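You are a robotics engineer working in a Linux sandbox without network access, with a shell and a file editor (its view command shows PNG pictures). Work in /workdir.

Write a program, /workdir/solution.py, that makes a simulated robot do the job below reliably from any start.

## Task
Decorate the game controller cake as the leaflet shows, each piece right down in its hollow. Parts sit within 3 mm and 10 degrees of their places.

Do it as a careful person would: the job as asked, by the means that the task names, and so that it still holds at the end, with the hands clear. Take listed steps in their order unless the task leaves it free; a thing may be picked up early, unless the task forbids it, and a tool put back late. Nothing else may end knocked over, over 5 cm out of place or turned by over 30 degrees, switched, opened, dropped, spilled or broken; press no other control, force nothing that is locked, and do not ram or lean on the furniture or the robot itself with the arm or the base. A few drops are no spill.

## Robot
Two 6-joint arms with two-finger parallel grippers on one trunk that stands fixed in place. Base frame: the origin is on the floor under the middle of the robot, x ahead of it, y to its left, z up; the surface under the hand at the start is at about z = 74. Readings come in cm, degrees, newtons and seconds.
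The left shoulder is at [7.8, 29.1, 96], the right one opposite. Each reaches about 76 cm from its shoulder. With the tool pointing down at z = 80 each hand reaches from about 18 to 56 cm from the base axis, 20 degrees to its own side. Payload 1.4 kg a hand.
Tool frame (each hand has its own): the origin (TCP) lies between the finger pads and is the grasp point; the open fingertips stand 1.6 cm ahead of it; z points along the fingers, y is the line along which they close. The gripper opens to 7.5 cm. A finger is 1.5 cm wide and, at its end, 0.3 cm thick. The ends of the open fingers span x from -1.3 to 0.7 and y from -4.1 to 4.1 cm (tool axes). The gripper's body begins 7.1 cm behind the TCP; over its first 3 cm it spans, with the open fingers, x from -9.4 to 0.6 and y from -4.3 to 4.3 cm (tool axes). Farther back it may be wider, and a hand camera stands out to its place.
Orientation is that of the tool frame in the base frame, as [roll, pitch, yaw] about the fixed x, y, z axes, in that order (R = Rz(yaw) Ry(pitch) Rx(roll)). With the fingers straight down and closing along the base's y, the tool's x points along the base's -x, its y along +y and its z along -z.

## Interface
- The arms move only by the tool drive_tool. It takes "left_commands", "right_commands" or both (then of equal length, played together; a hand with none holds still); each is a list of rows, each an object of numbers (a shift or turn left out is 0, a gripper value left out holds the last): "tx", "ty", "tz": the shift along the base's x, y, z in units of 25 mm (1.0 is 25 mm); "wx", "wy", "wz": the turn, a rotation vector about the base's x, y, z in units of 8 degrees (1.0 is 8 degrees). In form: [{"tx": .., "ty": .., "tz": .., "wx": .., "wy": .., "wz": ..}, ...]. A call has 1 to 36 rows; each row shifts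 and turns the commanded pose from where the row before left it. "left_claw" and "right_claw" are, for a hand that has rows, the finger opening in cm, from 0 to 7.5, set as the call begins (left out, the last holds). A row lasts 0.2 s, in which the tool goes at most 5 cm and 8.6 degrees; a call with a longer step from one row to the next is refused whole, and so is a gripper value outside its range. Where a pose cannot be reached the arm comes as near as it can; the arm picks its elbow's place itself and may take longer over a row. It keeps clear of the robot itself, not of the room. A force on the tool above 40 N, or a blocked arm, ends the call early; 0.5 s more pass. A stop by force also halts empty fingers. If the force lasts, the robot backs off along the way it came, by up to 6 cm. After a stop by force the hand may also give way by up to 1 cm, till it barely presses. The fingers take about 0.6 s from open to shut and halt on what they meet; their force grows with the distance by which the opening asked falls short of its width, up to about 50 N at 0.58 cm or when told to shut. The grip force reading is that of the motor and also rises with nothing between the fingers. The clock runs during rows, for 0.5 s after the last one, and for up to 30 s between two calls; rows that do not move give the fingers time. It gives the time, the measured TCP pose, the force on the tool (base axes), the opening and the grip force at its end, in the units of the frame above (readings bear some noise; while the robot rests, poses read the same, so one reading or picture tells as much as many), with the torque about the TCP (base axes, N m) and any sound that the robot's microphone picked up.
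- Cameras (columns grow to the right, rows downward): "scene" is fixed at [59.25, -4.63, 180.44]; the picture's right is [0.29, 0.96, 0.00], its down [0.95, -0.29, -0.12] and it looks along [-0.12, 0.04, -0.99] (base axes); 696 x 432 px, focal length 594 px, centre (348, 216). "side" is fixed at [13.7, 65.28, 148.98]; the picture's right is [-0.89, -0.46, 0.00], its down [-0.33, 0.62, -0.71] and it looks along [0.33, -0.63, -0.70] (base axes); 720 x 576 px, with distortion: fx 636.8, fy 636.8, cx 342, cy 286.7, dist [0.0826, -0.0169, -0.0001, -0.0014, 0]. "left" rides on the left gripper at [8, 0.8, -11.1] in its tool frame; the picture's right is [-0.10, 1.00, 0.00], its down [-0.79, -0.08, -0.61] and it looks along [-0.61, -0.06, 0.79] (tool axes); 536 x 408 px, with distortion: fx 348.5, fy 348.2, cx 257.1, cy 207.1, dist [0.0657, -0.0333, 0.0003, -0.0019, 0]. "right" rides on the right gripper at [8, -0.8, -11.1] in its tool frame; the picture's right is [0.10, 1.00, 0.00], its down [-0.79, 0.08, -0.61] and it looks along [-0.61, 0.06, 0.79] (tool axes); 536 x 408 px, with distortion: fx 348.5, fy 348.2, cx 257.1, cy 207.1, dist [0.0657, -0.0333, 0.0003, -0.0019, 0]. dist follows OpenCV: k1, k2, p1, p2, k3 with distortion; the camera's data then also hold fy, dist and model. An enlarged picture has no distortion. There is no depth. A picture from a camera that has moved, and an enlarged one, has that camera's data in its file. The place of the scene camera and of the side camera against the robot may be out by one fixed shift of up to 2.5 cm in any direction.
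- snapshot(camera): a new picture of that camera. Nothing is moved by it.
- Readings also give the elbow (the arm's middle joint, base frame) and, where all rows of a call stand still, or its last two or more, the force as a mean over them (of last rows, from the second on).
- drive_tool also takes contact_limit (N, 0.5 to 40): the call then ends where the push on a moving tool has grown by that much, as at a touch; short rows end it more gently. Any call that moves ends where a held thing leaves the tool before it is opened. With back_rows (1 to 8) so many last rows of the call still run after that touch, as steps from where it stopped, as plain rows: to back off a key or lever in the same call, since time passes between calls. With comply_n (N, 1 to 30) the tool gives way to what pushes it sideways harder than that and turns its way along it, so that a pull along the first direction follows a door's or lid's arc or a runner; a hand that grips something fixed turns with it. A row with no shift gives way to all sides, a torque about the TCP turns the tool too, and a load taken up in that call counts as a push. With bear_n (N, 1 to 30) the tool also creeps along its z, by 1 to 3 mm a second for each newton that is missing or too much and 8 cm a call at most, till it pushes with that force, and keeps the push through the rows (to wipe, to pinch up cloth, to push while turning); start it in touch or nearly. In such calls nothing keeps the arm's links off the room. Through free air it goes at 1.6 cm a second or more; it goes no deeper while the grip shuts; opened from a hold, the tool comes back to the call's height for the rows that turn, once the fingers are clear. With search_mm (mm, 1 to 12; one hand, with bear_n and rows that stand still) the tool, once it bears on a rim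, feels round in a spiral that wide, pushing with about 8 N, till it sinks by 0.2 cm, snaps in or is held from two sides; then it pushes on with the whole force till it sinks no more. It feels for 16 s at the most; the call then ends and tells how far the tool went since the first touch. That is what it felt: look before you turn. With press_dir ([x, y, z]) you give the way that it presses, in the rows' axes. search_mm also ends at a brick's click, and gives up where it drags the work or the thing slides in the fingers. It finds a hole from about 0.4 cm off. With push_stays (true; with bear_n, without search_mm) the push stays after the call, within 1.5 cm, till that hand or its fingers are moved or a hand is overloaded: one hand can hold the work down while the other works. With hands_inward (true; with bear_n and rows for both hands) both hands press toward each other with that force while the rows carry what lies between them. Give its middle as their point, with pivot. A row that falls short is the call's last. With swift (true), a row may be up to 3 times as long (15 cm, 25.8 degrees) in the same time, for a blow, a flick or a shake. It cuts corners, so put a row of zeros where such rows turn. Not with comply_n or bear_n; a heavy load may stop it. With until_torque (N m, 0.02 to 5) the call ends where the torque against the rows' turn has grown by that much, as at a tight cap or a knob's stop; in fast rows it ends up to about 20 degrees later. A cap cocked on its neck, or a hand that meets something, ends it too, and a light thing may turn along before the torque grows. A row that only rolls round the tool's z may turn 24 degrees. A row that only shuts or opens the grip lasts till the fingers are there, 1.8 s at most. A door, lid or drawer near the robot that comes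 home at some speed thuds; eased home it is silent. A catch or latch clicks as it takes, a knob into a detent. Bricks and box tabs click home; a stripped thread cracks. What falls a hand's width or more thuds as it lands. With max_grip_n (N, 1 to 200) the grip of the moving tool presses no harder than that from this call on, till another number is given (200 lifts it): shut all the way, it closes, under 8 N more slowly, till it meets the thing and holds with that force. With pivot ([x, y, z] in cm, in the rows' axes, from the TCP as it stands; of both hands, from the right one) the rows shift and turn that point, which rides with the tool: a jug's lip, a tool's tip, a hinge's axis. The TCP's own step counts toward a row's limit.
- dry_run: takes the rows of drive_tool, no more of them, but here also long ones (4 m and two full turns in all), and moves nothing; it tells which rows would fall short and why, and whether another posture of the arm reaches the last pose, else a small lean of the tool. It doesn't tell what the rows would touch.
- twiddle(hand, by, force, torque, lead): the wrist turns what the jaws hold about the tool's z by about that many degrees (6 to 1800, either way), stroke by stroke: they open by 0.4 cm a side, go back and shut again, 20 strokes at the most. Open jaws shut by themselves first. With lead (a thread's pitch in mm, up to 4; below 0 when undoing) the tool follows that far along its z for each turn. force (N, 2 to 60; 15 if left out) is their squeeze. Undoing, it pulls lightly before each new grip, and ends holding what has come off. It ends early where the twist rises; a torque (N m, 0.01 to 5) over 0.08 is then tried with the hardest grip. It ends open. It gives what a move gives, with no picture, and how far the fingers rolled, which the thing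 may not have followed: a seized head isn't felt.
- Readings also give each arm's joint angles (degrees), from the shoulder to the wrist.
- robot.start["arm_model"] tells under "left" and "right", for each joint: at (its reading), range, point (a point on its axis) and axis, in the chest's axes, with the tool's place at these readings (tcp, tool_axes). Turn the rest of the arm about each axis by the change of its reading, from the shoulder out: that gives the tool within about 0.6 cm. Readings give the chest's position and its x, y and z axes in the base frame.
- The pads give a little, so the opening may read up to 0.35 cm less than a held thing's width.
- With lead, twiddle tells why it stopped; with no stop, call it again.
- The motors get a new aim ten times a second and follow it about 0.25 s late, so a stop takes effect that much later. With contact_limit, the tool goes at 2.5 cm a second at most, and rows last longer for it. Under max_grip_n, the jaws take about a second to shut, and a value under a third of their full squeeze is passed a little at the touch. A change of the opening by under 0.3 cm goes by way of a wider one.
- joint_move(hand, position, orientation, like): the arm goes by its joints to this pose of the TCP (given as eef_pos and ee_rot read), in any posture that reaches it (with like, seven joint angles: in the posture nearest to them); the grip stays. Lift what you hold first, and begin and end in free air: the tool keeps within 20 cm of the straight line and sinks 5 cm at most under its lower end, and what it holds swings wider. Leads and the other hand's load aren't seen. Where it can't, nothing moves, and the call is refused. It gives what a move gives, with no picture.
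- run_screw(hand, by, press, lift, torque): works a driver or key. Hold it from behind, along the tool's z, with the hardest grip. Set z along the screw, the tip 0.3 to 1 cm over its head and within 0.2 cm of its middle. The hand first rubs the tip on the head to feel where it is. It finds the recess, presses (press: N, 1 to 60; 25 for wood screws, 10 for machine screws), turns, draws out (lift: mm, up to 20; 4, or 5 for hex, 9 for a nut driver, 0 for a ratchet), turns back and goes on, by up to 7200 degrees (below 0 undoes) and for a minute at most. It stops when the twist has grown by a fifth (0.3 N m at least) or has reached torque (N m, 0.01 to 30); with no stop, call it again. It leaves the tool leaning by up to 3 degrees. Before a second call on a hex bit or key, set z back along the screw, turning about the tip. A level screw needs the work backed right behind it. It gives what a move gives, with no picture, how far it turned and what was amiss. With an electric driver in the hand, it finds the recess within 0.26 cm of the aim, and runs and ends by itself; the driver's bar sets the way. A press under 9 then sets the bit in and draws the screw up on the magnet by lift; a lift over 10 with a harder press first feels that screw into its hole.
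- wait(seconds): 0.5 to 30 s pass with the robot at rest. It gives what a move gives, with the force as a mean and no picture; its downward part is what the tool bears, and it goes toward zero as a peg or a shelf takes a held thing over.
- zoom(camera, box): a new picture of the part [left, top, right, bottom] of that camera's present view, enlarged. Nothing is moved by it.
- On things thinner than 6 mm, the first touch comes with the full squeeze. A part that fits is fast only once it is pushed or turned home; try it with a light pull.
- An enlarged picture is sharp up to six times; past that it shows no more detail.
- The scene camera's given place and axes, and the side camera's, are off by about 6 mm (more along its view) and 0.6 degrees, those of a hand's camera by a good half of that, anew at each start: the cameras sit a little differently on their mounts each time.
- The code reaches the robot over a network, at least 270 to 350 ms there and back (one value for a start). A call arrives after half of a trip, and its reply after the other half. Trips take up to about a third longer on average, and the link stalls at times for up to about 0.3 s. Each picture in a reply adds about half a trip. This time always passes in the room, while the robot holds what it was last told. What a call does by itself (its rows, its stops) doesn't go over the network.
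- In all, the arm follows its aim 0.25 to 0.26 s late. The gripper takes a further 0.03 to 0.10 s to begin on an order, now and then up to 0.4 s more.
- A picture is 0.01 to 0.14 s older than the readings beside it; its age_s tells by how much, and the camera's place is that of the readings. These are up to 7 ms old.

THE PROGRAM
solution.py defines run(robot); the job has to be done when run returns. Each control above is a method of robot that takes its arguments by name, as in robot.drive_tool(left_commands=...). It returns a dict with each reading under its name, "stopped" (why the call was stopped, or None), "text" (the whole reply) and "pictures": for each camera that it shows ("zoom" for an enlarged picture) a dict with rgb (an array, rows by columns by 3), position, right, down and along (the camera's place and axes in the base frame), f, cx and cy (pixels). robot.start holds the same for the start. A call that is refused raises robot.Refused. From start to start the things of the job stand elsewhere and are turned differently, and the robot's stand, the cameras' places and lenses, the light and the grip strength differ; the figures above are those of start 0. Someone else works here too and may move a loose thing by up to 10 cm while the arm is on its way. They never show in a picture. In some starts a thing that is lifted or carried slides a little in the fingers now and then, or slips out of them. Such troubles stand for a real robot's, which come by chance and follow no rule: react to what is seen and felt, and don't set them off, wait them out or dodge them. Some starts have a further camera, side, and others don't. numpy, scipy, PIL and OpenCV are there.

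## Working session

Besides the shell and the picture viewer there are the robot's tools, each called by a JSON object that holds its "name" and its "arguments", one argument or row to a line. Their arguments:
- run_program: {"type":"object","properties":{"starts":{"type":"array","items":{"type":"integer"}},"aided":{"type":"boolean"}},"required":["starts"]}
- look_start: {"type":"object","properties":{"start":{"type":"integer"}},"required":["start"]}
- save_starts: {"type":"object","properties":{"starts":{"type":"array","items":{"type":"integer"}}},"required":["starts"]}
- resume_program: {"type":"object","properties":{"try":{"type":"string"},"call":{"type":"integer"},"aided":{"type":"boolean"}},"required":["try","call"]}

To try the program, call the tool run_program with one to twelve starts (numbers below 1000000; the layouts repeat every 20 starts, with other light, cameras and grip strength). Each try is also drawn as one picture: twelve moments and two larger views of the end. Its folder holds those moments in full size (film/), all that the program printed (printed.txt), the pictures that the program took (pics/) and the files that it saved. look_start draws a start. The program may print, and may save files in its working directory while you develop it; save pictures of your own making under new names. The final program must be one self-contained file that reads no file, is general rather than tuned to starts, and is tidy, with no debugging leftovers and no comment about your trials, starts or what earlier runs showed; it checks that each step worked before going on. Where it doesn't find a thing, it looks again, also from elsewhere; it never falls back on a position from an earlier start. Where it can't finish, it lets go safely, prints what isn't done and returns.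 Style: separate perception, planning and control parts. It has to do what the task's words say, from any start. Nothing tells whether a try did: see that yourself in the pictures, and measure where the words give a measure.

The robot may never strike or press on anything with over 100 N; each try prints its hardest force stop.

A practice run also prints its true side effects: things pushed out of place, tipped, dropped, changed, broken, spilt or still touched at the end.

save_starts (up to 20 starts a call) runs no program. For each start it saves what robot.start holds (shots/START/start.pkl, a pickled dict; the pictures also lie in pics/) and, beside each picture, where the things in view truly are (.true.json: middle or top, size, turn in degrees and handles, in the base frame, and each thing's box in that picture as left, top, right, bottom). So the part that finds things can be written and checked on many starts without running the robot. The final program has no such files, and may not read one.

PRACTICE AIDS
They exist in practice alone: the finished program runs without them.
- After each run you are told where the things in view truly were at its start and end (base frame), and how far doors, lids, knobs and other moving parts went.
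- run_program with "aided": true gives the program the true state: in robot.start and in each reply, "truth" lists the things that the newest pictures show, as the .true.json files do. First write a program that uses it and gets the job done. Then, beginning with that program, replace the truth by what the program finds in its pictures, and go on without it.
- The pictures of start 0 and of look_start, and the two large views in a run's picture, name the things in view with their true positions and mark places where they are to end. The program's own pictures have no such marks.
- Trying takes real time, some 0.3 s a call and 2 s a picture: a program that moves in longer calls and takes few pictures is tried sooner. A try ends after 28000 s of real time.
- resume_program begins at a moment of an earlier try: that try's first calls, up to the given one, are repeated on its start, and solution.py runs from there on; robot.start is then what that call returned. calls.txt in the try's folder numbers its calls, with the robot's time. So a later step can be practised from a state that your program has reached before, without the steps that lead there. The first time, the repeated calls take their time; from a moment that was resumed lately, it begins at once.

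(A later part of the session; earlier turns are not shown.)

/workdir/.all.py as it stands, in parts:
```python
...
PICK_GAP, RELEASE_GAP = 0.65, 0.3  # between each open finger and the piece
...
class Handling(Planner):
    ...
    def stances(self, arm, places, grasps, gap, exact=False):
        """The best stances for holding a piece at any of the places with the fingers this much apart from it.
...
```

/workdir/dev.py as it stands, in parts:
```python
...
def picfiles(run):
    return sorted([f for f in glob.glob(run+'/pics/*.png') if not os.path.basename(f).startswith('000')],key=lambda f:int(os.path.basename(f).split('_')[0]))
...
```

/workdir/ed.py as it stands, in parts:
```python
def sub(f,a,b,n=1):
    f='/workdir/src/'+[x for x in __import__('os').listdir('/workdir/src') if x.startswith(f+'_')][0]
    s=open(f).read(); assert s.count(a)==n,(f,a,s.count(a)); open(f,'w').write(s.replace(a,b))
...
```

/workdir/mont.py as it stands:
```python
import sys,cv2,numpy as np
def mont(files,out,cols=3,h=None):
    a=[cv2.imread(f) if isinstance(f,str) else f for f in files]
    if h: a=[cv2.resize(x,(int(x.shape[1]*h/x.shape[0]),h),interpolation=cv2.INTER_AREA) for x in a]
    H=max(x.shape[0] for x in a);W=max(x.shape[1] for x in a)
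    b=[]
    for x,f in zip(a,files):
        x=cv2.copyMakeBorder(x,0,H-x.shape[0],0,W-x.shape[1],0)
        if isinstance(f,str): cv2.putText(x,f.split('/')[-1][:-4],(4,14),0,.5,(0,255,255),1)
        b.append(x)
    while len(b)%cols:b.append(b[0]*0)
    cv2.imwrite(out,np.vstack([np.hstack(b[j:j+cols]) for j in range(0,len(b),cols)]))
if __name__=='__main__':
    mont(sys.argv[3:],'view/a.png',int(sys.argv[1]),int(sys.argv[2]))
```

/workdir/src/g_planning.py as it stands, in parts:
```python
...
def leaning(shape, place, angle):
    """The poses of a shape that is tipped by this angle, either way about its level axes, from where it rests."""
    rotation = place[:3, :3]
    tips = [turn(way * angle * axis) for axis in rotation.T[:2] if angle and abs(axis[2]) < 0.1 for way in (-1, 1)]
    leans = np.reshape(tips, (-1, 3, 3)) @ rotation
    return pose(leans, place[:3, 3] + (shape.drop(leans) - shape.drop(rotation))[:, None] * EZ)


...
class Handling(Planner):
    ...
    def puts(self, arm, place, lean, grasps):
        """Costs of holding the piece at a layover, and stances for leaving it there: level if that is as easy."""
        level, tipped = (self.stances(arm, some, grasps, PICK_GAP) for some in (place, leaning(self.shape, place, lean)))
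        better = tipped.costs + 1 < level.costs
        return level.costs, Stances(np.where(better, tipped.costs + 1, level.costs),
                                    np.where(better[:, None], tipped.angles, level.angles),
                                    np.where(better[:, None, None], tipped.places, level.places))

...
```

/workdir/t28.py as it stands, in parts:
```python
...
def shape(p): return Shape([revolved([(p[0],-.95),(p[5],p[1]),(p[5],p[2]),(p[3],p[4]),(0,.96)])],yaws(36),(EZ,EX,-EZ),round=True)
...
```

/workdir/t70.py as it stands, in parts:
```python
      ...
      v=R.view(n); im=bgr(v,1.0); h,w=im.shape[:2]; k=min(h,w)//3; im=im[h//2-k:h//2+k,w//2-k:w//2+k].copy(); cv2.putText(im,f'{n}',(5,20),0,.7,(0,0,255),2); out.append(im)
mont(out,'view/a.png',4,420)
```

```bash
cd /workdir && cat > e_tmp.py <<'E'
from ed import *
sub('g','''        level, tipped = (self.stances(arm, some, grasps, PICK_GAP) for some in (place, leaning(self.shape, place, lean)))
''','''        level = self.stances(arm, place, grasps, PICK_GAP)
        tipped = self.stances(arm, leaning(self.shape, place, lean), grasps, PICK_GAP)
''')
E
python e_tmp.py; awk 'length>120' src/*.py; cat src/a_geometry.py; sed -n 130,200p src/b_models.py; cat src/h_control.py
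```

```text
import itertools
from contextlib import suppress
from dataclasses import dataclass, field, replace
from functools import cache, cached_property

import cv2
import numpy as np
from scipy import ndimage
from scipy.linalg import block_diag
from scipy.optimize import least_squares
from scipy.spatial.transform import Rotation

# =====================================================================================================================
# Geometry. Lengths are in cm, angles in radians, poses are 4 x 4 matrices.
# =====================================================================================================================

DEG = np.pi / 180
EX, EY, EZ = np.eye(3)
SHOULDER = 1  # the number of the first pitch joint


class Setback(Exception):
    """Something went otherwise than planned; it is worth looking again and making a new plan."""


def unit(v):
    v = np.asarray(v, float)
    return v / np.maximum(np.linalg.norm(v, axis=-1, keepdims=True), 1e-12)


def turn(vector):
    """Rotation matrix (or matrices) of a rotation vector (or vectors)."""
    return Rotation.from_rotvec(np.asarray(vector, float)).as_matrix()


def turn_vector(matrix):
    return Rotation.from_matrix(matrix).as_rotvec()


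def about(axis, angle):
    """Rotations about the x, y or z axis (0, 1 or 2) by an array of angles."""
    c, s = np.cos(angle), np.sin(angle)
    i, j = (axis + 1) % 3, (axis + 2) % 3
    matrix = np.zeros(np.shape(angle) + (3, 3))
    matrix[..., axis, axis] = 1
    matrix[..., i, i], matrix[..., i, j], matrix[..., j, i], matrix[..., j, j] = c, -s, s, c
    return matrix


def pose(rotation=np.eye(3), position=np.zeros(3)):
    rotation, position = np.asarray(rotation, float), np.asarray(position, float)
    matrix = np.zeros(np.broadcast_shapes(rotation.shape[:-2], position.shape[:-1]) + (4, 4))
    matrix[..., :3, :3], matrix[..., :3, 3], matrix[..., 3, 3] = rotation, position, 1
    return matrix


def inverse(matrix):
    rotation = np.swapaxes(matrix[..., :3, :3], -1, -2)
    return pose(rotation, -(rotation @ matrix[..., :3, 3:])[..., 0])


def carry(matrix, points):
    """The points of a frame, seen from outside it."""
    return np.asarray(points, float) @ np.swapaxes(matrix[..., :3, :3], -1, -2) + matrix[..., None, :3, 3]


def shifted(matrix, shift):
    return pose(matrix[..., :3, :3], matrix[..., :3, 3] + shift)


def nudged(matrix, step):
    """The pose shifted by step[:3] and turned about its own origin by step[3:], both in outer axes."""
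    return pose(turn(step[3:]) @ matrix[:3, :3], matrix[:3, 3] + step[:3])


def difference(to, start):
    """The step that nudges the pose `start` to the pose `to`."""
    return np.r_[to[:3, 3] - start[:3, 3], turn_vector(to[:3, :3] @ start[:3, :3].T)]


def angle_between(a, b):
    return np.arccos(np.clip(np.sum(unit(a) * unit(b), -1), -1, 1))


class Kinematics:
    """Closed-form kinematics of one arm.

    Its six angles are the swing, three pitches, the side lean and the roll; all are signed alike for both arms.
    """

    DOWN = np.diag([-1.0, 1.0, -1.0])
    MOVING = [0, 1, 3, 4, 5, 6]

    def __init__(self, model, chest):
        points, axes = np.array(model["point"])[self.MOVING], np.array(model["axis"])[self.MOVING]
        tool = np.array(model["tool_axes"]).T
        out = np.cross(axes[1], EZ)
        along = np.linalg.lstsq(np.c_[axes[4], -axes[5]], points[5] - points[4], rcond=None)[0][0]
        wrist = points[4] + along * axes[4]
        links = [points[2] - points[1], points[3] - points[2], wrist - points[3]]
        self.base = np.r_[points[0, :2], points[1, 2]] + chest
        self.offset = (points[1] - points[0]) @ out
        self.lengths = np.linalg.norm(links, axis=1)
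        self.tcp = tool.T @ (model["tcp"] - wrist)
        self.sign = np.sign([axes[0, 2], 1, 1, 1, axes[4] @ np.cross(links[2], axes[1]), -axes[5] @ tool[:, 2]])
        self.zero = np.array([0, 0, 0, 0, 90, 0])
        at = self.from_readings(model["at"])
        self.crank = at[1] + at[2] - np.arctan2(links[1] @ out, links[1][2])
        ends = [self.from_readings(end) for end in np.array(model["range"]).T]
        self.low, self.high = np.min(ends, 0) + 2 * DEG, np.max(ends, 0) - 2 * DEG
        self.low[2] = max(self.low[2], self.crank + 18 * DEG)  # the elbow is never to be straight

    def from_readings(self, degrees):
        return self.sign * (np.array(degrees)[self.MOVING] - self.zero) * DEG

    def to_readings(self, q):
        return np.insert(self.sign * q / DEG + self.zero, 2, 0)

    def joints(self, q):
        """Places of the shoulder, the elbow, the wrist's pitch joint and the wrist's centre: (..., 4, 3)."""
        out = np.stack([np.cos(q[..., 0]), np.sin(q[..., 0]), 0 * q[..., 0]], -1)
        pitches = np.cumsum(q[..., 1:4], -1) - [0, self.crank, 0]
        ways = np.sin(pitches)[..., None] * out[..., None, :] + np.cos(pitches)[..., None] * EZ
        links = self.lengths[:, None] * ways
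        shoulder = (self.base + self.offset * out)[..., None, :]
        return np.concatenate([shoulder, shoulder + np.cumsum(links, -2)], -2)

    def forward(self, q):
        q = np.asarray(q, float)
        rotation = (about(2, q[..., 0]) @ about(1, q[..., 1:4].sum(-1) - np.pi) @ about(0, q[..., 4])
                    @ about(2, q[..., 5]) @ self.DOWN)
        return pose(rotation, self.joints(q)[..., 3, :] + rotation @ self.tcp)

    def solve(self, tool):
        """Elbow-up angles for tool poses; NaN where the arm is too short."""
        wrist = tool[..., :3, 3] - tool[..., :3, :3] @ self.tcp - self.base
        swing = np.arctan2(wrist[..., 1], wrist[..., 0])
        m = about(2, -swing) @ tool[..., :3, :3] @ self.DOWN
        pitch = np.arctan2(m[..., 0, 2], m[..., 2, 2]) + np.pi
        lean, roll = -np.arcsin(np.clip(m[..., 1, 2], -1, 1)), np.arctan2(m[..., 1, 0], m[..., 1, 1])
        a, b, c = self.lengths
        out = np.hypot(wrist[..., 0], wrist[..., 1]) - self.offset - c * np.sin(pitch)
        up = wrist[..., 2] - c * np.cos(pitch)
        cosine = (out ** 2 + up ** 2 - a * a - b * b) / (2 * a * b)
        bend = np.arccos(np.where(np.abs(cosine) <= 1, cosine, np.nan))
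        shoulder = np.arctan2(out, up) - np.arctan2(b * np.sin(bend), a + b * np.cos(bend))
        elbow = bend + self.crank
        return np.stack([swing, shoulder, elbow, pitch - shoulder - elbow, lean, roll], -1)

    def room(self, q):
        """How far the angles are from the nearest end of their ranges."""
        return np.nan_to_num(np.minimum(q - self.low, self.high - q), nan=-1.0).min(-1)

    def limited(self, q):
        return np.clip(q, self.low, self.high)
HOLLOWS = [hollow for step in STEPS for hollow in step]

TABLE_LEVEL, CAKE_HEIGHT, TRAY_HEIGHT = 74.0, 6.0, 0.9
CAKE_HALF = np.array([(0, -5.7), (6.5, -6), (7.8, -6.4), (9.9, -8.2), (11.2, -8.5), (12.7, -8.2), (13.8, -7),
                      (14.2, -4.3), (13.6, 2.9), (12.6, 5.7), (11.4, 7), (9.5, 7.9), (7.5, 7.95), (3.5, 6.9)])
CAKE_TOP = np.c_[np.r_[CAKE_HALF, CAKE_HALF[:0:-1] * [-1, 1]], np.zeros(2 * len(CAKE_HALF) - 1)]
CAKE_BODY = np.r_[CAKE_TOP, CAKE_TOP * 1.05 - (CAKE_HEIGHT - TRAY_HEIGHT) * EZ]
TRAY = rounded_box((32, 21, TRAY_HEIGHT), 0) + (TRAY_HEIGHT / 2 - CAKE_HEIGHT) * EZ

# Sections of a finger from the tip back: z, the two ends in x, and its thickness at these two ends.
FINGER = np.array([(1.6, 0.55, -0.6, 0.25, 0.25), (-1.4, 0.6, -3.4, 0.8, 0.8), (-3.5, 0.6, -5.35, 1.75, 1.2),
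                   (-4.5, 0.6, -6.85, 2.15, 1.5), (-5.2, 0.6, -9.3, 2.45, 1.5), (-7.4, 0.6, -9.3, 2.7, 2.7)])


def finger_parts(opening):
    sections = [np.array([(near, 0, z), (far, 0, z), (near, thick, z), (far, thin, z)]) + opening / 2 * EY
                for z, near, far, thick, thin in FINGER]
    return [np.r_[a, b] * [1, side, 1] for a, b in zip(sections, sections[1:]) for side in (-1, 1)]


def gripper_parts(opening):
    """Convex parts of the gripper in the tool's frame: the fingers, the body and the wrist."""
    body = rounded_box((10, 2 * max(4.3, opening / 2 + 2.7), 4.4), 0) + [-4.4, 0, -7.9]
    wrist = rounded_box((10, 7, 12), 1.5) + [-6, 0, -16]
    return finger_parts(opening) + [body, wrist]


def lattice(xs, ys, zs):
    return np.array(list(itertools.product(xs, ys, zs)), float)


def finger_section(z):
    """The two ends of a finger in x, and its thickness there, at these depths."""
    return [np.interp(-z, -FINGER[:, 0], column) for column in FINGER[:, 1:].T]


def gripper_surface():
    """Points all over the shut gripper and its camera, from the fingertips back, and the way each moves on opening."""
    z = np.array([1.6, 1.1, 0.4, -0.5, -1.4, -2.4, -3.5, -4.8])
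    near, far, thick, thin = finger_section(z)
    lines = [(near, thick), (far, thin), (near, 0 * z), (far, 0 * z)]
    finger = np.stack([np.c_[x, y + 1e-6, z] * [1, side, 1] for x, y in lines for side in (-1, 1)], 1).reshape(-1, 3)
    moving = np.r_[finger, lattice((0.6, -4.4, -9.4), (-2.7, 2.7), (-6.5,))]
    fixed = np.r_[lattice(np.linspace(0.6, -9.4, 4), np.linspace(-4.3, 4.3, 4), (-5.7,)),
                  lattice((1.5, -10), (-3, 3), (-10, -16)), lattice((5,), (-1.5, 1.5), (-13,)), CAMERA_BOX]
    return np.r_[moving, fixed], np.r_[np.sign(moving) * EY, 0 * fixed]


def gripper_points(openings, count=None):
    points, ways = GRIPPER_SURFACE
    return points[:count] + np.asarray(openings)[..., None, None] / 2 * ways[:count]


CAMERA_BOX = lattice((-1.1, 1.1), (-1.9, 1.9), (-1.1, 1.1)) @ about(1, 37 * DEG) + [8.65, 0, -11.9]
GRIPPER_SURFACE, TIP_POINTS = gripper_surface(), 24
# Balls that hold the hand, in the tool's frame, and the radius of those that hold the links.
HAND_BALLS = np.array([(-1, 0, -1.5, 4.5), (-4.4, 0, -7, 7), (-3, 0, -14, 7), (8, 0, -12.5, 3.2)])
LINK_RADIUS = 5.5
HAND_MIDDLE = (-3, 0, -12)  # of its weight
BEAM = lattice((0, 18), (-46, 46), (76, 87.5))  # on which the arms stand, with a margin

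# =====================================================================================================================
# Control: driving one arm, its gripper and its camera.
# =====================================================================================================================


class Arm:
    """Drives an arm by its joint angles and makes up for the friction and the slack in its joints.

    A joint stays where it is while its aim is within a band about it, whose middle is off by a sag. So a move is
    aimed at the far edge of the band, and ends with the aim back in the middle. Both are learnt from move to move.
    """

    BAND = np.array([0.46, 0.35, 0.45, 0.7, 0.89, 0.91]) * DEG  # half widths without a load
    GROWTH = np.array([0, 0.025, 0.019, 0.06, 0, 0]) * DEG  # of these, for each cm that the hand is out from the joint
    SCATTER = np.array([0.12, 0.27, 0.35, 0.27, 0.1, 0.15]) * DEG  # of where a joint stops
    PLAY = np.array([0.17, 0.1, 0.1, 0.1, 0.1, 0.13]) * DEG
    GRIP_FORCE = 22

    def __init__(self, robot, side):
        self.robot, self.side, self.other = robot, side, None
        self.body = Body(side, robot.start)
        self.kinematics = self.body.kinematics
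        lens = robot.start["pictures"][side]
        self.picture_size = np.array(lens["rgb"].shape[1::-1])
        self.focal, self.centre = lens["f"], (lens["cx"], lens["cy"])
        self.read = self.aim = self.kinematics.solve(read_pose(robot.start, side))
        self.adrift = True  # whether the aim that the robot holds is known only roughly
        self.slack, self.widening, self.sag = np.zeros((3, 6))
        self.opening = robot.start[side + "_gripper_width"]
        self.piece = self.grasp = self.hold = None  # what it holds, how, and the pose of that in the tool's frame
        self.home = self.stance(18, 5, 24, 5, 5)

    def stance(self, out, bearing, height, lean, heading):
        """Angles for a tool pose about the arm's base: bearing and heading count outward, height from the table."""
        bearing, heading = np.sign(self.kinematics.base[1]) * np.array([bearing, heading]) * DEG
        position = np.r_[self.kinematics.base[:2], TABLE_LEVEL + height] + out * about(2, bearing) @ EX
        return self.kinematics.solve(pose(about(2, heading) @ about(1, -lean * DEG) @ Kinematics.DOWN, position))

    @property
    def angles(self):
        return self.read - self.slack * self.body.slack()

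    @property
    def tool(self):
        return self.body.tool(self.angles)

    def load_points(self):
        return carry(self.hold, self.piece.shape.points) if self.piece else np.zeros((0, 3))

    def parts(self, tool=None):
        """Convex parts of the arm, for leaving it out of the other camera's pictures."""
        tool, joints = self.tool if tool is None else tool, self.kinematics.joints(self.angles)
        ball = rounded_box(np.full(3, 2 * LINK_RADIUS), LINK_RADIUS)
        return ([carry(tool, part) for part in gripper_parts(self.opening) + [CAMERA_BOX]]
                + [np.r_[ball + start, ball + end] for start, end in zip(joints, joints[1:])])

    def band(self, angles):
        arms = carry(self.kinematics.forward(angles), [HAND_MIDDLE]) - self.kinematics.joints(angles)[:3]
        levers = np.abs(arms @ about(2, angles[0])[:, 0])
        return self.BAND + self.GROWTH * np.r_[0, levers, 0, 0] + self.widening

    def call(self, control, **arguments):
        try:
            return getattr(self.robot, control)(**arguments)
        except self.robot.Refused as refusal:
            raise Setback(f"{control} was refused: {refusal}") from refusal

    def take_in(self, reply, aim):
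        """Notes the reply to a move that was to end at this aim."""
        read = self.kinematics.solve(read_pose(reply, self.side))
        self.slack = np.clip(self.slack + (read - self.read) / self.PLAY, -1, 1)
        self.read, self.opening, self.aim = read, reply[self.side + "_gripper_width"], aim
        hindrance = reply["stopped"] or "out of reach" in reply["text"] and "it can go no farther"
        if hindrance:
            self.aim, self.adrift = self.kinematics.limited(self.read), True
        if self.piece and self.opening < self.grasp.widths[0] - 0.7:
            raise Setback(f"the {self.lose().name} slipped out of the fingers")
        if hindrance:
            raise Setback(f"the {self.side} arm was stopped: {hindrance}")

    def lose(self):
        """Takes the piece as no longer held, and as being somewhere near where it was. Returns it."""
        piece, self.piece = self.piece, None
        piece.pose, piece.sure = self.tool @ self.hold, False
        return piece

    def commands(self, aims):
        """The argument that has the robot go through these joint aims, a row for each."""
        tools = self.kinematics.forward([self.aim, *aims])
        steps = [difference(to, start) / np.repeat([2.5, 8 * DEG], 3) for start, to in zip(tools, tools[1:])]
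        rows = [dict(zip(("tx", "ty", "tz", "wx", "wy", "wz"), step.tolist())) for step in steps]
        return {self.side + "_commands": rows}

    def drive(self, aims, **options):
        for first in range(0, len(aims), 36):
            batch = self.kinematics.limited(aims[first:first + 36])
            self.take_in(self.call("drive_tool", **self.commands(batch), **options), batch[-1])

    def can_follow(self, corners):
        """Whether the robot would let the arm go this way."""
        path = path_along(self.aim, corners, 4 * DEG)
        aims = self.kinematics.limited(path[:0:-(1 + len(path) // 36)][::-1])
        return "fall short" not in self.call("dry_run", **self.commands(aims))["text"]

    def rows_to(self, start, goal, step):
        """Aims from one aim to another, so that the tool goes at most `step` cm and twice as many degrees a row."""
        tools = self.kinematics.forward(np.linspace(start, goal, 9))
        moves = 8 * np.array([difference(to, at) for at, to in zip(tools, tools[1:])])
        size = max(np.linalg.norm(moves[:, :3], axis=1).max(), np.linalg.norm(moves[:, 3:], axis=1).max() / DEG / 2,
                   np.abs(goal - start).max() / DEG / 2)
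        return list(np.linspace(start, goal, int(size / step) + 2)[1:])

    def follow(self, corners, step, pause=0, free=True):
        """Moves the joints straight from corner to corner, with so many rows of rest at each.

        The bands are learnt from where the joints stop or creep to, if the move is meant to be free of any touch.
        """
        aims, at, ways = [self.aim], self.angles, np.zeros(6)
        for corner in corners:
            turned = (np.abs(corner - at) > 0.005 * DEG) & (np.sign(corner - at) != ways)
            ways = np.where(turned, np.sign(corner - at), ways)
            if turned.any():
                aims += self.rows_to(aims[-1], at - self.sag + ways * self.band(at) * np.where(turned, 0.8, 1), 3.5)
            aims += self.rows_to(aims[-1], corner - self.sag + ways * self.band(corner), step)
            aims, at = aims + [aims[-1]] * pause, corner
        self.drive(aims[1:] + [aims[-1]] * (2 - pause) + self.rows_to(aims[-1], at - self.sag, 3.5))
        if free and not self.adrift and self.kinematics.room(at) > 1.5 * DEG:
            lesson = np.clip(self.angles - at, -0.8 * DEG, 0.8 * DEG)
            crept = np.abs(lesson) > 0.35 * DEG
            self.sag = np.clip(self.sag + np.where(ways != 0, 0.2, 0.7 * crept) * lesson, -1.5 * DEG, 1.5 * DEG)
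            self.widening = np.clip(self.widening - 0.08 * lesson * ways, -0.3 * DEG, 0.6 * DEG)

    def swing(self, corners):
        """A long move through free air, after which the robot is told its aim anew if that is in doubt."""
        self.follow(corners, 3.0 if self.piece else 3.8, 1)
        if self.adrift or np.abs(self.angles - corners[-1]).max() > 3 * DEG:
            tool = self.kinematics.forward(self.aim)
            turned = Rotation.from_matrix(tool[:3, :3]).as_euler("xyz", degrees=True)
            with suppress(self.robot.Refused):
                reply = self.robot.joint_move(hand=self.side, position=tool[:3, 3].tolist(),
                                              orientation=turned.tolist(),
                                              like=self.kinematics.to_readings(self.aim).tolist())
                self.take_in(reply, self.aim)
                self.adrift = False
                self.follow(corners[-1:], 1.5)

    def slide(self, tool, step=1.2, free=True):
        """Takes the tool straight to a pose."""
        move = difference(tool, self.tool)
        parts = np.linspace(0, 1, int(np.linalg.norm(move[:3]) / 1.5) + 2)[1:]
        corners = self.body.angles(np.array([nudged(self.tool, part * move) for part in parts]))
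        if self.kinematics.room(corners).min() < -1.5 * DEG:
            raise Setback("the place is out of reach")
        self.follow(corners, step, free=free)

    def correction(self, goal, frame, tolerances, loose=()):
        """The joint steps that best bring a frame that rides on the tool to the goal.

        Only those joints are used whose moving is worth their scatter; that of the loose joints doesn't count.
        """
        now, free = self.tool @ frame, np.isin(np.arange(6), loose)
        miss = difference(goal, now) / tolerances
        slopes = np.array([difference(self.body.tool(self.angles + 1e-3 * way) @ frame, now) for way in np.eye(6)]).T
        slopes, options = slopes / 1e-3 / tolerances[:, None], []
        for chosen in itertools.product((False, True), repeat=6):
            used = np.array(chosen) | free
            damped = np.r_[slopes * used, np.eye(6) / (15 * DEG)]
            step = used * np.linalg.lstsq(damped, np.r_[miss, np.zeros(6)], rcond=None)[0]
            scatter = np.sum((slopes * (used & ~free) * self.SCATTER / 2) ** 2)
            options.append((np.sum((slopes @ step - miss) ** 2) + scatter + 0.7 * np.any(used & ~free), step))
        return min(options, key=lambda option: option[0])[1]

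    def trim(self, tool, tolerances):
        """Brings the tool to within tolerances of a pose nearby."""
        for _ in range(2):
            step = self.correction(tool, np.eye(4), tolerances)
            if step.any():
                self.follow([self.angles + 0.85 * step], 1.0, free=False)

    def lever(self):
        """How far the tool sinks for each radian of the shoulder."""
        return np.linalg.norm(self.tool[:2, 3] - self.kinematics.base[:2])

    def line_up(self, goal, frame, tolerances):
        """Brings a frame that rides on the tool to where a dip lowers it onto the goal. Returns the number of moves."""
        for count in range(7):
            step = self.correction(goal, frame, tolerances, [SHOULDER])
            height = step[SHOULDER] * self.lever()
            step[SHOULDER] = 0 if 0.6 * HOVER < height < 1.6 * HOVER else (height - HOVER) / self.lever()
            if not step.any():
                break
            gain = 1 if abs(step).max() > 1.5 * DEG else 0.85
            self.follow([self.angles + gain * step], 1.0, free=height > 0.4 * HOVER)
        return count

    def dip(self, depth):
        """Lowers the tool, or lifts it, by the shoulder alone, which keeps it on a known arc."""
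        self.follow([self.angles + depth / self.lever() * np.eye(6)[SHOULDER]], 0.25, free=False)

    def ease(self):
        """Stops pressing."""
        self.drive(self.rows_to(self.aim, self.angles - self.sag, 1.0))

    def spread(self, opening):
        """Sets the fingers so far apart."""
        self.piece = None
        self.drive([self.aim] * 3, **{self.side + "_claw": float(min(opening, OPEN))})

    def shut(self):
        self.drive([self.aim] * 6, **{self.side + "_claw": 0.0}, max_grip_n=self.GRIP_FORCE)

    def look(self, point=None, span=None):
        """A whole view, or one that is enlarged about a point so that it is `span` cm high there."""
        size, pixel, zoom = self.picture_size, self.picture_size / 2, 1.0
        if point is not None:
            inner = carry(inverse(self.tool @ self.body.mount), [point])[0]
            pixel = inner[:2] / inner[2] * self.focal + self.centre
            zoom = np.clip(size[1] * inner[2] / self.focal / span, 1, 6)
        half = size / 2 / zoom
        middle = np.clip(pixel, half, size - half)
        box = np.r_[middle - half, middle + half].tolist()
        picture = self.call("zoom", camera=self.side, box=box)["pictures"]["zoom"]
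        return View(picture, self.body, np.r_[self.read, self.slack], self.opening, self.other.parts())
```

```bash
cd /workdir && cp -r src data/src_r33 && ./build.sh final && cat build.sh && head -20 solution.py && tail -5 solution.py && grep -nE "open\(|pickle|truth|start [0-9]|trial|earlier|TODO|debug" solution.py; md5sum solution.py
```

```text
2411 solution.py
#!/bin/bash
# build.sh [final|verbose] [extra file]
cd /workdir
if [ "$1" = final ]; then cat src/[a-z]_*.py > solution.py
else (echo "import os; os.environ['OMP_NUM_THREADS']=os.environ['OPENBLAS_NUM_THREADS']='1'"; cat src/[a-z]_*.py; [ "$1" = verbose ] && echo "VERBOSE=True" || echo "VERBOSE=False"; [ -n "$2" ] && cat $2; cat exp/devtail.py) > solution.py; fi
python -m py_compile solution.py && wc -l solution.py
import itertools
from contextlib import suppress
from dataclasses import dataclass, field, replace
from functools import cache, cached_property

import cv2
import numpy as np
from scipy import ndimage
from scipy.linalg import block_diag
from scipy.optimize import least_squares
from scipy.spatial.transform import Rotation

# =====================================================================================================================
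# Geometry. Lengths are in cm, angles in radians, poses are 4 x 4 matrices.
# =====================================================================================================================

DEG = np.pi / 180
EX, EY, EZ = np.eye(3)
SHOULDER = 1  # the number of the first pitch joint

    for arm in 2 * job.arms:
        with suppress(*MISHAPS):
            job.park(arm)
    undone = [hollow.piece for hollow in HOLLOWS if job.scene is None or hollow not in job.scene.filled]
    print("Not in place: " + ", ".join(undone) if undone else "All pieces are in place.")
816:    """Whether a view shows the cake where an earlier fit from the same place had it."""
90a9e00f86493e782dc12baec387b663  solution.py
```

{"name": "run_program", "arguments": {
  "starts": [129,120,121,122,124,125,126]
}}

```text
start 129: the program ran to its end; ended at 1164 s after 593 calls; force stops 0; side effects: none; picture: runs/033_start129/film.png
truly, at the start (base frame, cm): controller cake middle [40.4, 13.5, 77.0], turned 172.0 degrees; pink sugar button middle [46.0, -5.7, 75.0], turned 5.0 degrees; green sugar button middle [52.2, -20.1, 75.9], turned -171.0 degrees; yellow sugar button middle [63.1, -23.5, 75.0], turned 86.0 degrees; orange sugar button middle [53.3, -23.8, 75.9], turned -111.0 degrees; sugar cross middle [63.7, 46.7, 74.9], turned -34.0 degrees; sugar bar middle [47.9, 47.7, 75.9], turned -47.0 degrees; chocolate thumb stick middle [56.7, 51.4, 76.4], turned -128.0 degrees; sugar bar middle [46.0, 29.9, 75.4], turned -56.0 degrees; chocolate thumb stick middle [34.7, 35.2, 76.4], turned -144.0 degrees; red sugar button middle [46.5, -20.5, 75.9], turned 90.0 degrees; stick board middle [51.5, 39.5, 75.4], turned -90.0 degrees; button board middle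 [51.5, -16.5, 74.5], turned -90.0 degrees
truly, at the end (base frame, cm): controller cake middle [40.4, 13.5, 77.0], turned 172.0 degrees; pink sugar button middle [31.1, 9.8, 80.3], turned 41.0 degrees; green sugar button middle [28.9, 12.7, 80.3], turned -118.0 degrees; yellow sugar button middle [31.6, 14.8, 80.4], turned 30.0 degrees; orange sugar button middle [33.9, 11.9, 80.3], turned 126.0 degrees; sugar cross middle [48.8, 9.9, 80.3], turned -97.0 degrees; sugar bar middle [38.0, 10.2, 80.3], turned -6.0 degrees; chocolate thumb stick middle [36.8, 16.4, 80.4], turned -176.0 degrees; sugar bar middle [41.8, 9.7, 80.3], turned -8.0 degrees; chocolate thumb stick middle [44.7, 15.3, 80.4], turned 1.0 degrees; red sugar button middle [46.5, -20.5, 75.9], turned 90.0 degrees; stick board middle [51.5, 39.5, 75.4], turned -90.0 degrees; button board middle [51.5, -16.5, 74.5], turned -90.0 degrees
All pieces are in place.

start 120: the program ran to its end; ended at 1112 s after 602 calls; force stops 0; side effects: none; picture: runs/033_start120/film.png
truly, at the start (base frame, cm): controller cake middle [52.2, 2.0, 77.0], turned -88.0 degrees; pink sugar button middle [48.4, -15.7, 75.0], turned -161.0 degrees; green sugar button middle [63.9, -20.9, 75.0], turned -156.0 degrees; yellow sugar button middle [58.1, -36.9, 75.0], turned 139.0 degrees; orange sugar button middle [37.9, -26.6, 75.0], turned 19.0 degrees; sugar cross middle [44.3, 38.8, 75.9], turned -108.0 degrees; sugar bar middle [38.4, 26.1, 74.9], turned 84.0 degrees; chocolate thumb stick middle [50.8, 26.9, 77.4], turned -21.0 degrees; sugar bar middle [36.5, 30.6, 74.9], turned -129.0 degrees; chocolate thumb stick middle [36.3, 15.3, 76.4], turned 73.0 degrees; red sugar button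 middle [46.5, -30.5, 75.9], turned 90.0 degrees; button board middle [51.5, -26.5, 74.5], turned -90.0 degrees; stick board middle [52.4, 30.8, 75.4], turned -90.0 degrees
truly, at the end (base frame, cm): controller cake middle [52.2, 2.0, 77.0], turned -88.0 degrees; pink sugar button middle [57.4, -6.7, 80.3], turned -145.0 degrees; green sugar button middle [55.1, -9.2, 80.3], turned -145.0 degrees; yellow sugar button middle [52.3, -6.8, 80.4], turned -127.0 degrees; orange sugar button middle [54.9, -4.1, 80.3], turned 45.0 degrees; sugar cross middle [54.3, 11.0, 80.3], turned -88.0 degrees; sugar bar middle [55.9, 0.2, 80.3], turned 92.0 degrees; chocolate thumb stick middle [49.6, 6.0, 80.4], turned -33.0 degrees; sugar bar middle [55.7, 4.2, 80.3], turned -88.0 degrees; chocolate thumb stick middle [50.0, -2.0, 80.4], turned 60.0 degrees; red sugar button middle [46.5, -30.5, 75.9], turned 90.0 degrees; button board middle [51.5, -26.5, 74.5], turned -90.0 degrees; stick board middle [52.4, 30.8, 75.4], turned -90.0 degrees
pink button: the pink button won't go into its hollow
All pieces are in place.

start 121: the program ran to its end; ended at 1048 s after 556 calls; force stops 0; side effects: none; picture: runs/033_start121/film.png
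truly, at the start (base frame, cm): controller cake middle [53.3, 2.0, 77.0], turned 89.0 degrees; pink sugar button middle [59.0, -33.9, 75.9], turned 126.0 degrees; green sugar button middle [54.5, -18.1, 75.9], turned -71.0 degrees; yellow sugar button middle [51.5, -23.3, 75.9], turned 65.0 degrees; orange sugar button middle [63.0, -31.4, 75.0], turned -1.0 degrees; sugar cross middle [38.5, 38.1, 75.5], turned -30.0 degrees; sugar bar middle [53.8, 41.9, 74.9], turned 57.0 degrees; chocolate thumb stick middle [52.1, 36.5, 77.4], turned 161.0 degrees; sugar bar middle [52.0, 21.7, 75.9], turned 170.0 degrees; chocolate thumb stick middle [65.3, 30.8, 76.4], turned 7.0 degrees; red sugar button middle [46.5, -30.5, 75.9], turned 90.0 degrees; stick board middle [49.7, 29.9, 75.4], turned -91.0 degrees; button board middle [51.5, -26.5, 74.5], turned -90.0 degrees
truly, at the end (base frame, cm): controller cake middle [53.3, 2.0, 77.0], turned 89.0 degrees; pink sugar button middle [48.4, 10.8, 80.3], turned 172.0 degrees; green sugar button middle [50.9, 13.3, 80.3], turned -60.0 degrees; yellow sugar button middle [53.4, 10.8, 80.4], turned -113.0 degrees; orange sugar button middle [50.9, 8.2, 80.3], turned 57.0 degrees; sugar cross middle [50.7, -6.8, 80.3], turned 0.0 degrees; sugar bar middle [49.6, 4.1, 80.3], turned -90.0 degrees; chocolate thumb stick middle [55.6, 5.9, 80.4], turned 121.0 degrees; sugar bar middle [49.5, 0.1, 80.3], turned 89.0 degrees; chocolate thumb stick middle [55.5, -2.0, 80.4], turned -22.0 degrees; red sugar button middle [46.5, -30.5, 75.9], turned 90.0 degrees; stick board middle [49.7, 29.9, 75.4], turned -91.0 degrees; button board middle [51.5, -26.5, 74.5], turned -90.0 degrees
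All pieces are in place.

start 122: the program ran to its end; ended at 1271 s after 662 calls; force stops 0; side effects: none; picture: runs/033_start122/film.png
truly, at the start (base frame, cm): controller cake middle [52.8, -1.9, 77.0], turned -88.0 degrees; pink sugar button middle [48.4, -21.5, 75.0], turned -162.0 degrees; green sugar button middle [37.9, 0.4, 75.0], turned -95.0 degrees; yellow sugar button middle [42.5, -25.8, 75.9], turned -133.0 degrees; orange sugar button middle [53.3, -44.1, 75.0], turned -149.0 degrees; sugar cross middle [42.6, 37.1, 74.9], turned 36.0 degrees; sugar bar middle [43.0, 25.9, 75.9], turned -161.0 degrees; chocolate thumb stick middle [62.5, 29.3, 76.4], turned 79.0 degrees; sugar bar middle [53.7, 18.7, 75.9], turned 111.0 degrees; chocolate thumb stick middle [62.5, 18.2, 76.4], turned 135.0 degrees; red sugar button middle [46.5, -35.5, 75.9], turned 90.0 degrees; button board middle [51.5, -31.5, 74.5], turned -90.0 degrees; folded blue t-shirt middle [49.2, 72.1, 77.1], turned -89.0 degrees; stick board middle [51.5, 24.5, 75.4], turned -90.0 degrees; folded navy t-shirt middle [49.5, 72.5, 75.0], turned -91.0 degrees
truly, at the end (base frame, cm): controller cake middle [52.8, -1.9, 77.0], turned -88.0 degrees; pink sugar button middle [57.9, -10.6, 80.3], turned 49.0 degrees; green sugar button middle [55.5, -13.1, 80.3], turned -114.0 degrees; yellow sugar button middle [52.8, -10.8, 80.4], turned -14.0 degrees; orange sugar button middle [55.4, -8.2, 80.3], turned -112.0 degrees; sugar cross middle [54.9, 6.9, 80.3], turned 2.0 degrees; sugar bar middle [56.4, 0.1, 80.3], turned -88.0 degrees; chocolate thumb stick middle [50.3, 2.0, 80.4], turned 58.0 degrees; sugar bar middle [56.5, -3.9, 80.3], turned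 92.0 degrees; chocolate thumb stick middle [50.4, -6.0, 80.4], turned 112.0 degrees; red sugar button middle [46.5, -35.5, 75.9], turned 90.0 degrees; button board middle [51.5, -31.5, 74.5], turned -90.0 degrees; stick board middle [51.5, 24.5, 75.4], turned -90.0 degrees
pink button: the pink button won't go into its hollow
All pieces are in place.

start 124: the program ran to its end; ended at 1033 s after 564 calls; force stops 0; side effects: none; picture: runs/033_start124/film.png
truly, at the start (base frame, cm): controller cake middle [45.7, -9.5, 77.0], turned 172.0 degrees; pink sugar button middle [55.6, -47.2, 75.0], turned -1.0 degrees; green sugar button middle [44.7, -26.5, 75.0], turned 146.0 degrees; yellow sugar button middle [60.1, -26.1, 75.0], turned -56.0 degrees; orange sugar button middle [53.2, -25.4, 75.0], turned 87.0 degrees; sugar cross middle [45.2, 31.7, 74.9], turned -59.0 degrees; sugar bar middle [40.4, 24.8, 74.9], turned 40.0 degrees; chocolate thumb stick middle [54.3, 19.9, 77.4], turned -142.0 degrees; sugar bar middle [50.6, 26.0, 75.9], turned 180.0 degrees; chocolate thumb stick middle [58.5, 12.4, 77.4], turned -149.0 degrees; red sugar button middle [46.5, -40.5, 75.9], turned 90.0 degrees; stick board middle [51.5, 19.5, 75.4], turned -90.0 degrees; button board middle [51.5, -36.5, 74.5], turned -90.0 degrees
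truly, at the end (base frame, cm): controller cake middle [45.7, -9.5, 77.0], turned 172.0 degrees; pink sugar button middle [36.2, -13.1, 80.3], turned 156.0 degrees; green sugar button middle [34.1, -10.2, 80.3], turned 100.0 degrees; yellow sugar button middle [36.9, -8.2, 80.4], turned -114.0 degrees; orange sugar button middle [39.0, -11.0, 80.3], turned -169.0 degrees; sugar cross middle [54.0, -13.1, 80.3], turned -99.0 degrees; sugar bar middle [47.1, -13.3, 80.3], turned -9.0 degrees; chocolate thumb stick middle [42.0, -6.5, 80.4], turned -170.0 degrees; sugar bar middle [43.2, -12.7, 80.3], turned 173.0 degrees; chocolate thumb stick middle [49.9, -7.6, 80.4], turned -167.0 degrees; red sugar button middle [46.5, -40.5, 75.9], turned 90.0 degrees; button board middle [51.5, -36.5, 74.5], turned -90.0 degrees; stick board middle [51.5, 19.5, 75.4], turned -90.0 degrees
All pieces are in place.

start 125: the program ran to its end; ended at 924 s after 502 calls; force stops 0; side effects: none; picture: runs/033_start125/film.png
truly, at the start (base frame, cm): controller cake middle [47.2, 5.1, 77.0], turned -91.0 degrees; pink sugar button middle [62.8, -14.9, 75.0], turned 132.0 degrees; green sugar button middle [59.5, -20.4, 75.9], turned -84.0 degrees; yellow sugar button middle [62.8, -24.5, 75.0], turned -170.0 degrees; orange sugar button middle [55.3, -34.6, 75.0], turned -72.0 degrees; sugar cross middle [48.7, 44.2, 75.6], turned 151.0 degrees; sugar bar middle [38.6, 34.1, 74.9], turned 78.0 degrees; chocolate thumb stick middle [52.7, 26.4, 77.4], turned -179.0 degrees; sugar bar middle [40.8, 42.5, 75.4], turned -12.0 degrees; chocolate thumb stick middle [56.7, 46.0, 76.4], turned -10.0 degrees; red sugar button middle [46.5, -25.5, 75.9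], turned 90.0 degrees; stick board middle [51.5, 34.5, 75.4], turned -90.0 degrees; button board middle [51.5, -21.5, 74.5], turned -90.0 degrees
truly, at the end (base frame, cm): controller cake middle [47.2, 5.1, 77.0], turned -91.0 degrees; pink sugar button middle [52.0, -3.7, 80.3], turned 153.0 degrees; green sugar button middle [49.5, -6.3, 80.3], turned -71.0 degrees; yellow sugar button middle [47.0, -3.7, 80.4], turned -155.0 degrees; orange sugar button middle [49.5, -1.2, 80.3], turned -57.0 degrees; sugar cross middle [49.6, 13.9, 80.3], turned 89.0 degrees; sugar bar middle [50.8, 7.2, 80.3], turned -91.0 degrees; chocolate thumb stick middle [44.7, 9.2, 80.4], turned 156.0 degrees; sugar bar middle [50.7, 3.1, 80.3], turned -92.0 degrees; chocolate thumb stick middle [44.8, 1.2, 80.4], turned -59.0 degrees; red sugar button middle [46.5, -25.5, 75.9], turned 90.0 degrees; stick board middle [51.5, 34.5, 75.4], turned -90.0 degrees; button board middle [51.5, -21.5, 74.5], turned -90.0 degrees
All pieces are in place.

start 126: the program ran to its end; ended at 1091 s after 561 calls; force stops 0; side effects: none; picture: runs/033_start126/film.png
truly, at the start (base frame, cm): controller cake middle [52.5, -4.6, 77.0], turned -87.0 degrees; pink sugar button middle [40.3, -32.2, 75.0], turned 27.0 degrees; green sugar button middle [36.0, -18.4, 75.0], turned -110.0 degrees; yellow sugar button middle [50.3, -25.6, 75.9], turned 63.0 degrees; orange sugar button middle [63.3, -25.3, 75.0], turned 10.0 degrees; sugar cross middle [54.6, 36.5, 74.9], turned 24.0 degrees; sugar bar middle [40.4, 25.7, 74.6], turned -16.0 degrees; chocolate thumb stick middle [45.9, 35.0, 76.4], turned -41.0 degrees; sugar bar middle [38.8, -5.3, 74.9], turned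 -110.0 degrees; chocolate thumb stick middle [35.9, 8.1, 76.4], turned 103.0 degrees; red sugar button middle [46.5, -35.5, 75.9], turned 90.0 degrees; button board middle [51.5, -31.5, 74.5], turned -90.0 degrees; stick board middle [51.5, 24.5, 75.4], turned -90.0 degrees
truly, at the end (base frame, cm): controller cake middle [52.5, -4.6, 77.0], turned -87.0 degrees; pink sugar button middle [57.7, -13.2, 80.3], turned 33.0 degrees; green sugar button middle [55.3, -15.9, 80.3], turned -123.0 degrees; yellow sugar button middle [52.7, -13.4, 80.4], turned 180.0 degrees; orange sugar button middle [55.2, -10.7, 80.3], turned 14.0 degrees; sugar cross middle [54.5, 4.4, 80.3], turned 93.0 degrees; sugar bar middle [56.0, -2.4, 80.3], turned 93.0 degrees; chocolate thumb stick middle [50.0, -0.7, 80.4], turned -84.0 degrees; sugar bar middle [56.2, -6.5, 80.3], turned -87.0 degrees; chocolate thumb stick middle [50.3, -8.7, 80.4], turned 67.0 degrees; red sugar button middle [46.5, -35.5, 75.9], turned 90.0 degrees; button board middle [51.5, -31.5, 74.5], turned -90.0 degrees; stick board middle [51.5, 24.5, 75.4], turned -90.0 degrees
All pieces are in place.
```

```bash
cd /workdir && ls runs/033_start120 && head -5 runs/033_start120/calls.txt && cat t60.py && python t60.py | tail -30
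```

```text
calls.txt
film
film.png
pics
printed.txt
solution.py
1 2.5 s drive_tool
2 3.6 s joint_move
3 5.5 s drive_tool
4 6.9 s drive_tool
5 9.8 s drive_tool
import re,glob,numpy as np
rows={}
for f in sorted(glob.glob('runs/02[3-9]_*/log.txt')+glob.glob('runs/03*/log.txt')):
    for l in open(f):
        if '=====' in l: name=l.split('===== ')[1].split(' t ')[0].split()[-1]
        if ' dip ' in l and ' dip -' not in l: dip=np.array(re.search(r'sunk \[(.*?)\]',l)[1].split(),float)
        if 'ENTERED' in l or 'MISSED' in l:
            v=np.array(re.search(r'ED \[(.*?)\]',l)[1].split(),float)
            rows.setdefault((name,'ENTERED' in l),[]).append((v[2],dip[2],f.split('/')[1],l.split('|')[0][1:]))
for k,v in sorted(rows.items()):
    v.sort()
    print(k,len(v),np.percentile([x[0] for x in v],[0,5,25,50,75,100]).round(2))
    print('    ',[(float(a),float(b),c,d) for a,b,c,d in (v[:8] if k[1] else v[-5:])])
('bar', False) 36 [-1.39 -1.33 -0.96 -0.72 -0.56  0.1 ]
     [(-0.42, -0.11, '026_start68', '145'), (-0.42, 0.05, '023_start42', '77'), (-0.06, 0.08, '028_start78', '75'), (-0.05, 0.1, '026_start68', '218'), (0.1, 0.56, '029_start80', '71')]
('bar', True) 115 [-0.11  0.02  0.43  0.5   0.55  0.63]
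     [(-0.11, 0.02, '031_start15', '75'), (-0.05, 0.03, '031_start10', '97'), (-0.04, 0.01, '031_start15', '107'), (-0.04, 0.1, '031_start3', '111'), (-0.01, 0.01, '031_start20', '77'), (0.01, 0.04, '031_start10', '88'), (0.02, 0.05, '031_start20', '111'), (0.06, 0.09, '031_start3', '102')]
('button', False) 14 [-0.89 -0.74 -0.58 -0.47 -0.24 -0.03]
     [(-0.26, 0.09, '031_start20', '175'), (-0.23, -0.13, '027_start64', '122'), (-0.2, 0.12, '028_start78', '136'), (-0.19, -0.1, '031_start20', '165'), (-0.03, 0.25, '031_start20', '159')]
('button', True) 216 [-0.04  0.37  0.44  0.49  0.55  0.62]
     [(-0.04, -0.0, '031_start3', '129'), (0.0, 0.03, '031_start15', '140'), (0.01, 0.05, '031_start10', '180'), (0.02, 0.05, '031_start20', '228'), (0.3, 0.41, '031_start3', '197'), (0.32, 0.25, '025_start69', '114'), (0.32, 0.39, '028_start81', '101'), (0.35, 0.38, '025_start73', '82')]
('cross', False) 1 [-0.69 -0.69 -0.69 -0.69 -0.69 -0.69]
     [(-0.69, -0.05, '026_start68', '58')]
('cross', True) 57 [-0.25  0.01  0.48  0.51  0.54  0.58]
     [(-0.25, -0.12, '031_start10', '64'), (-0.07, 0.05, '031_start3', '80'), (-0.01, 0.01, '031_start20', '64'), (0.02, 0.07, '031_start15', '66'), (0.33, 0.58, '027_start64', '66'), (0.39, 0.43, '030_start10', '62'), (0.43, 0.44, '025_start79', '47'), (0.43, 0.46, '029_start90', '64')]
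('stick', False) 1 [-1.06 -1.06 -1.06 -1.06 -1.06 -1.06]
     [(-1.06, -0.12, '024_start54', '142')]
('stick', True) 104 [1.77 1.8  1.85 1.87 1.91 2.01]
     [(1.77, 0.6, '026_start70', '140'), (1.79, 0.41, '032_start103', '133'), (1.79, 0.44, '032_start103', '142'), (1.8, 0.2, '029_start80', '156'), (1.8, 0.26, '030_start3', '137'), (1.8, 0.41, '023_start56', '147'), (1.8, 0.5, '029_start83', '142'), (1.8, 0.54, '029_start87', '153')]
```

View /workdir/runs/033_start122/film.png

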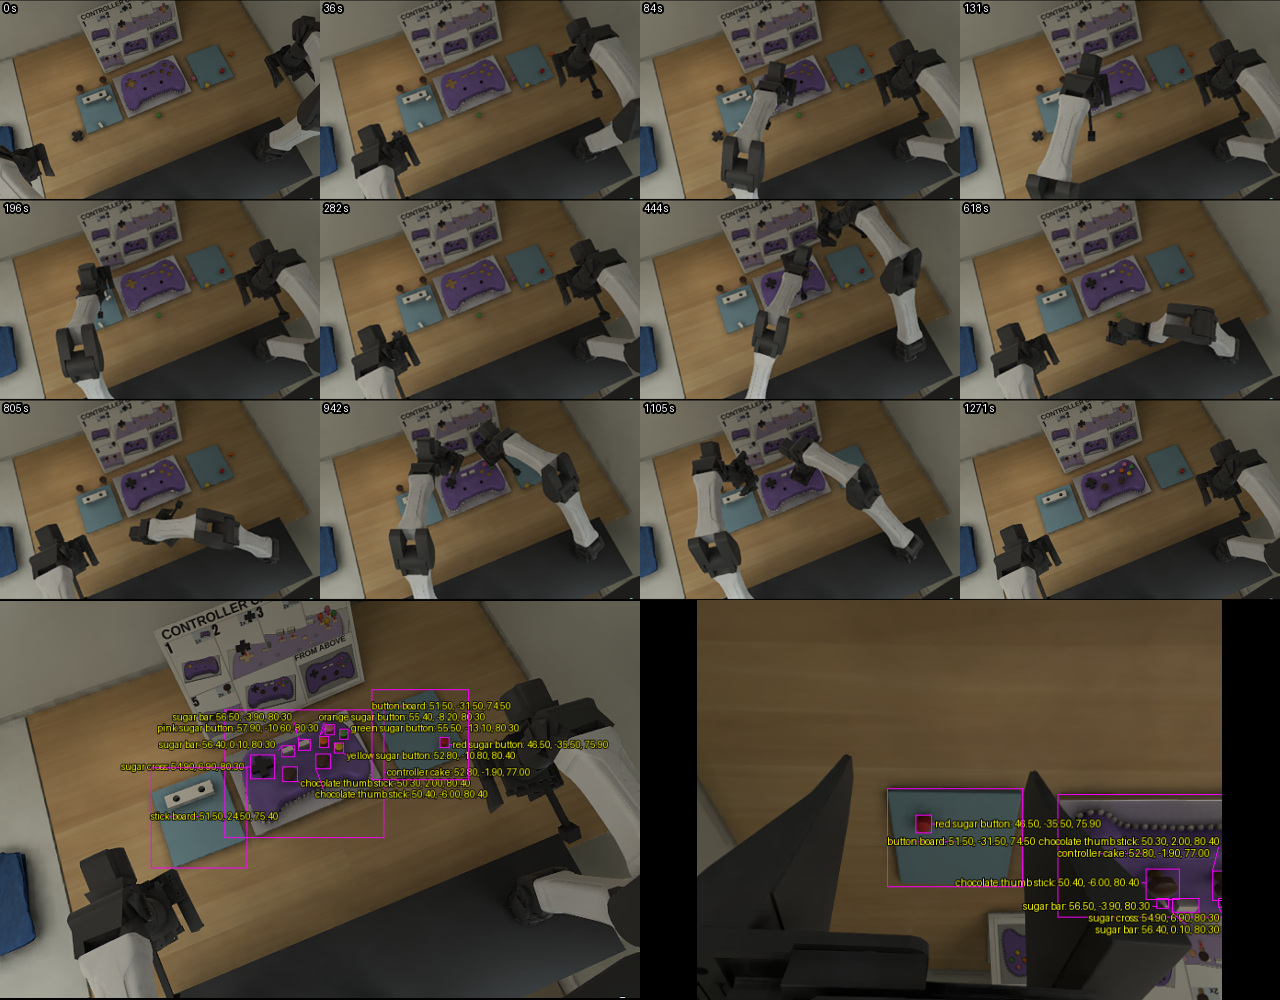

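```bash
cd /workdir && cat > t72.py <<'E'
from dev import *
run=sys.argv[1]; fs=picfiles(run); a,b=int(sys.argv[2]),int(sys.argv[3]); ims=[]
for n in range(a,b):
    im=cv2.imread(fs[n-1]); h,w=im.shape[:2]; k=int(h*float(sys.argv[4])/2); im=im[h//2-k:h//2+k,w//2-k:w//2+k].copy(); im=cv2.resize(im,(400,400),interpolation=cv2.INTER_AREA); cv2.putText(im,f'{n}',(5,30),0,1,(0,0,255),2); ims.append(im)
mont(ims,'view/a.png',int(sys.argv[5]),1500//int(sys.argv[5]))
E
python t72.py runs/033_start120 88 128 1 8
```

```text
(no output)
```

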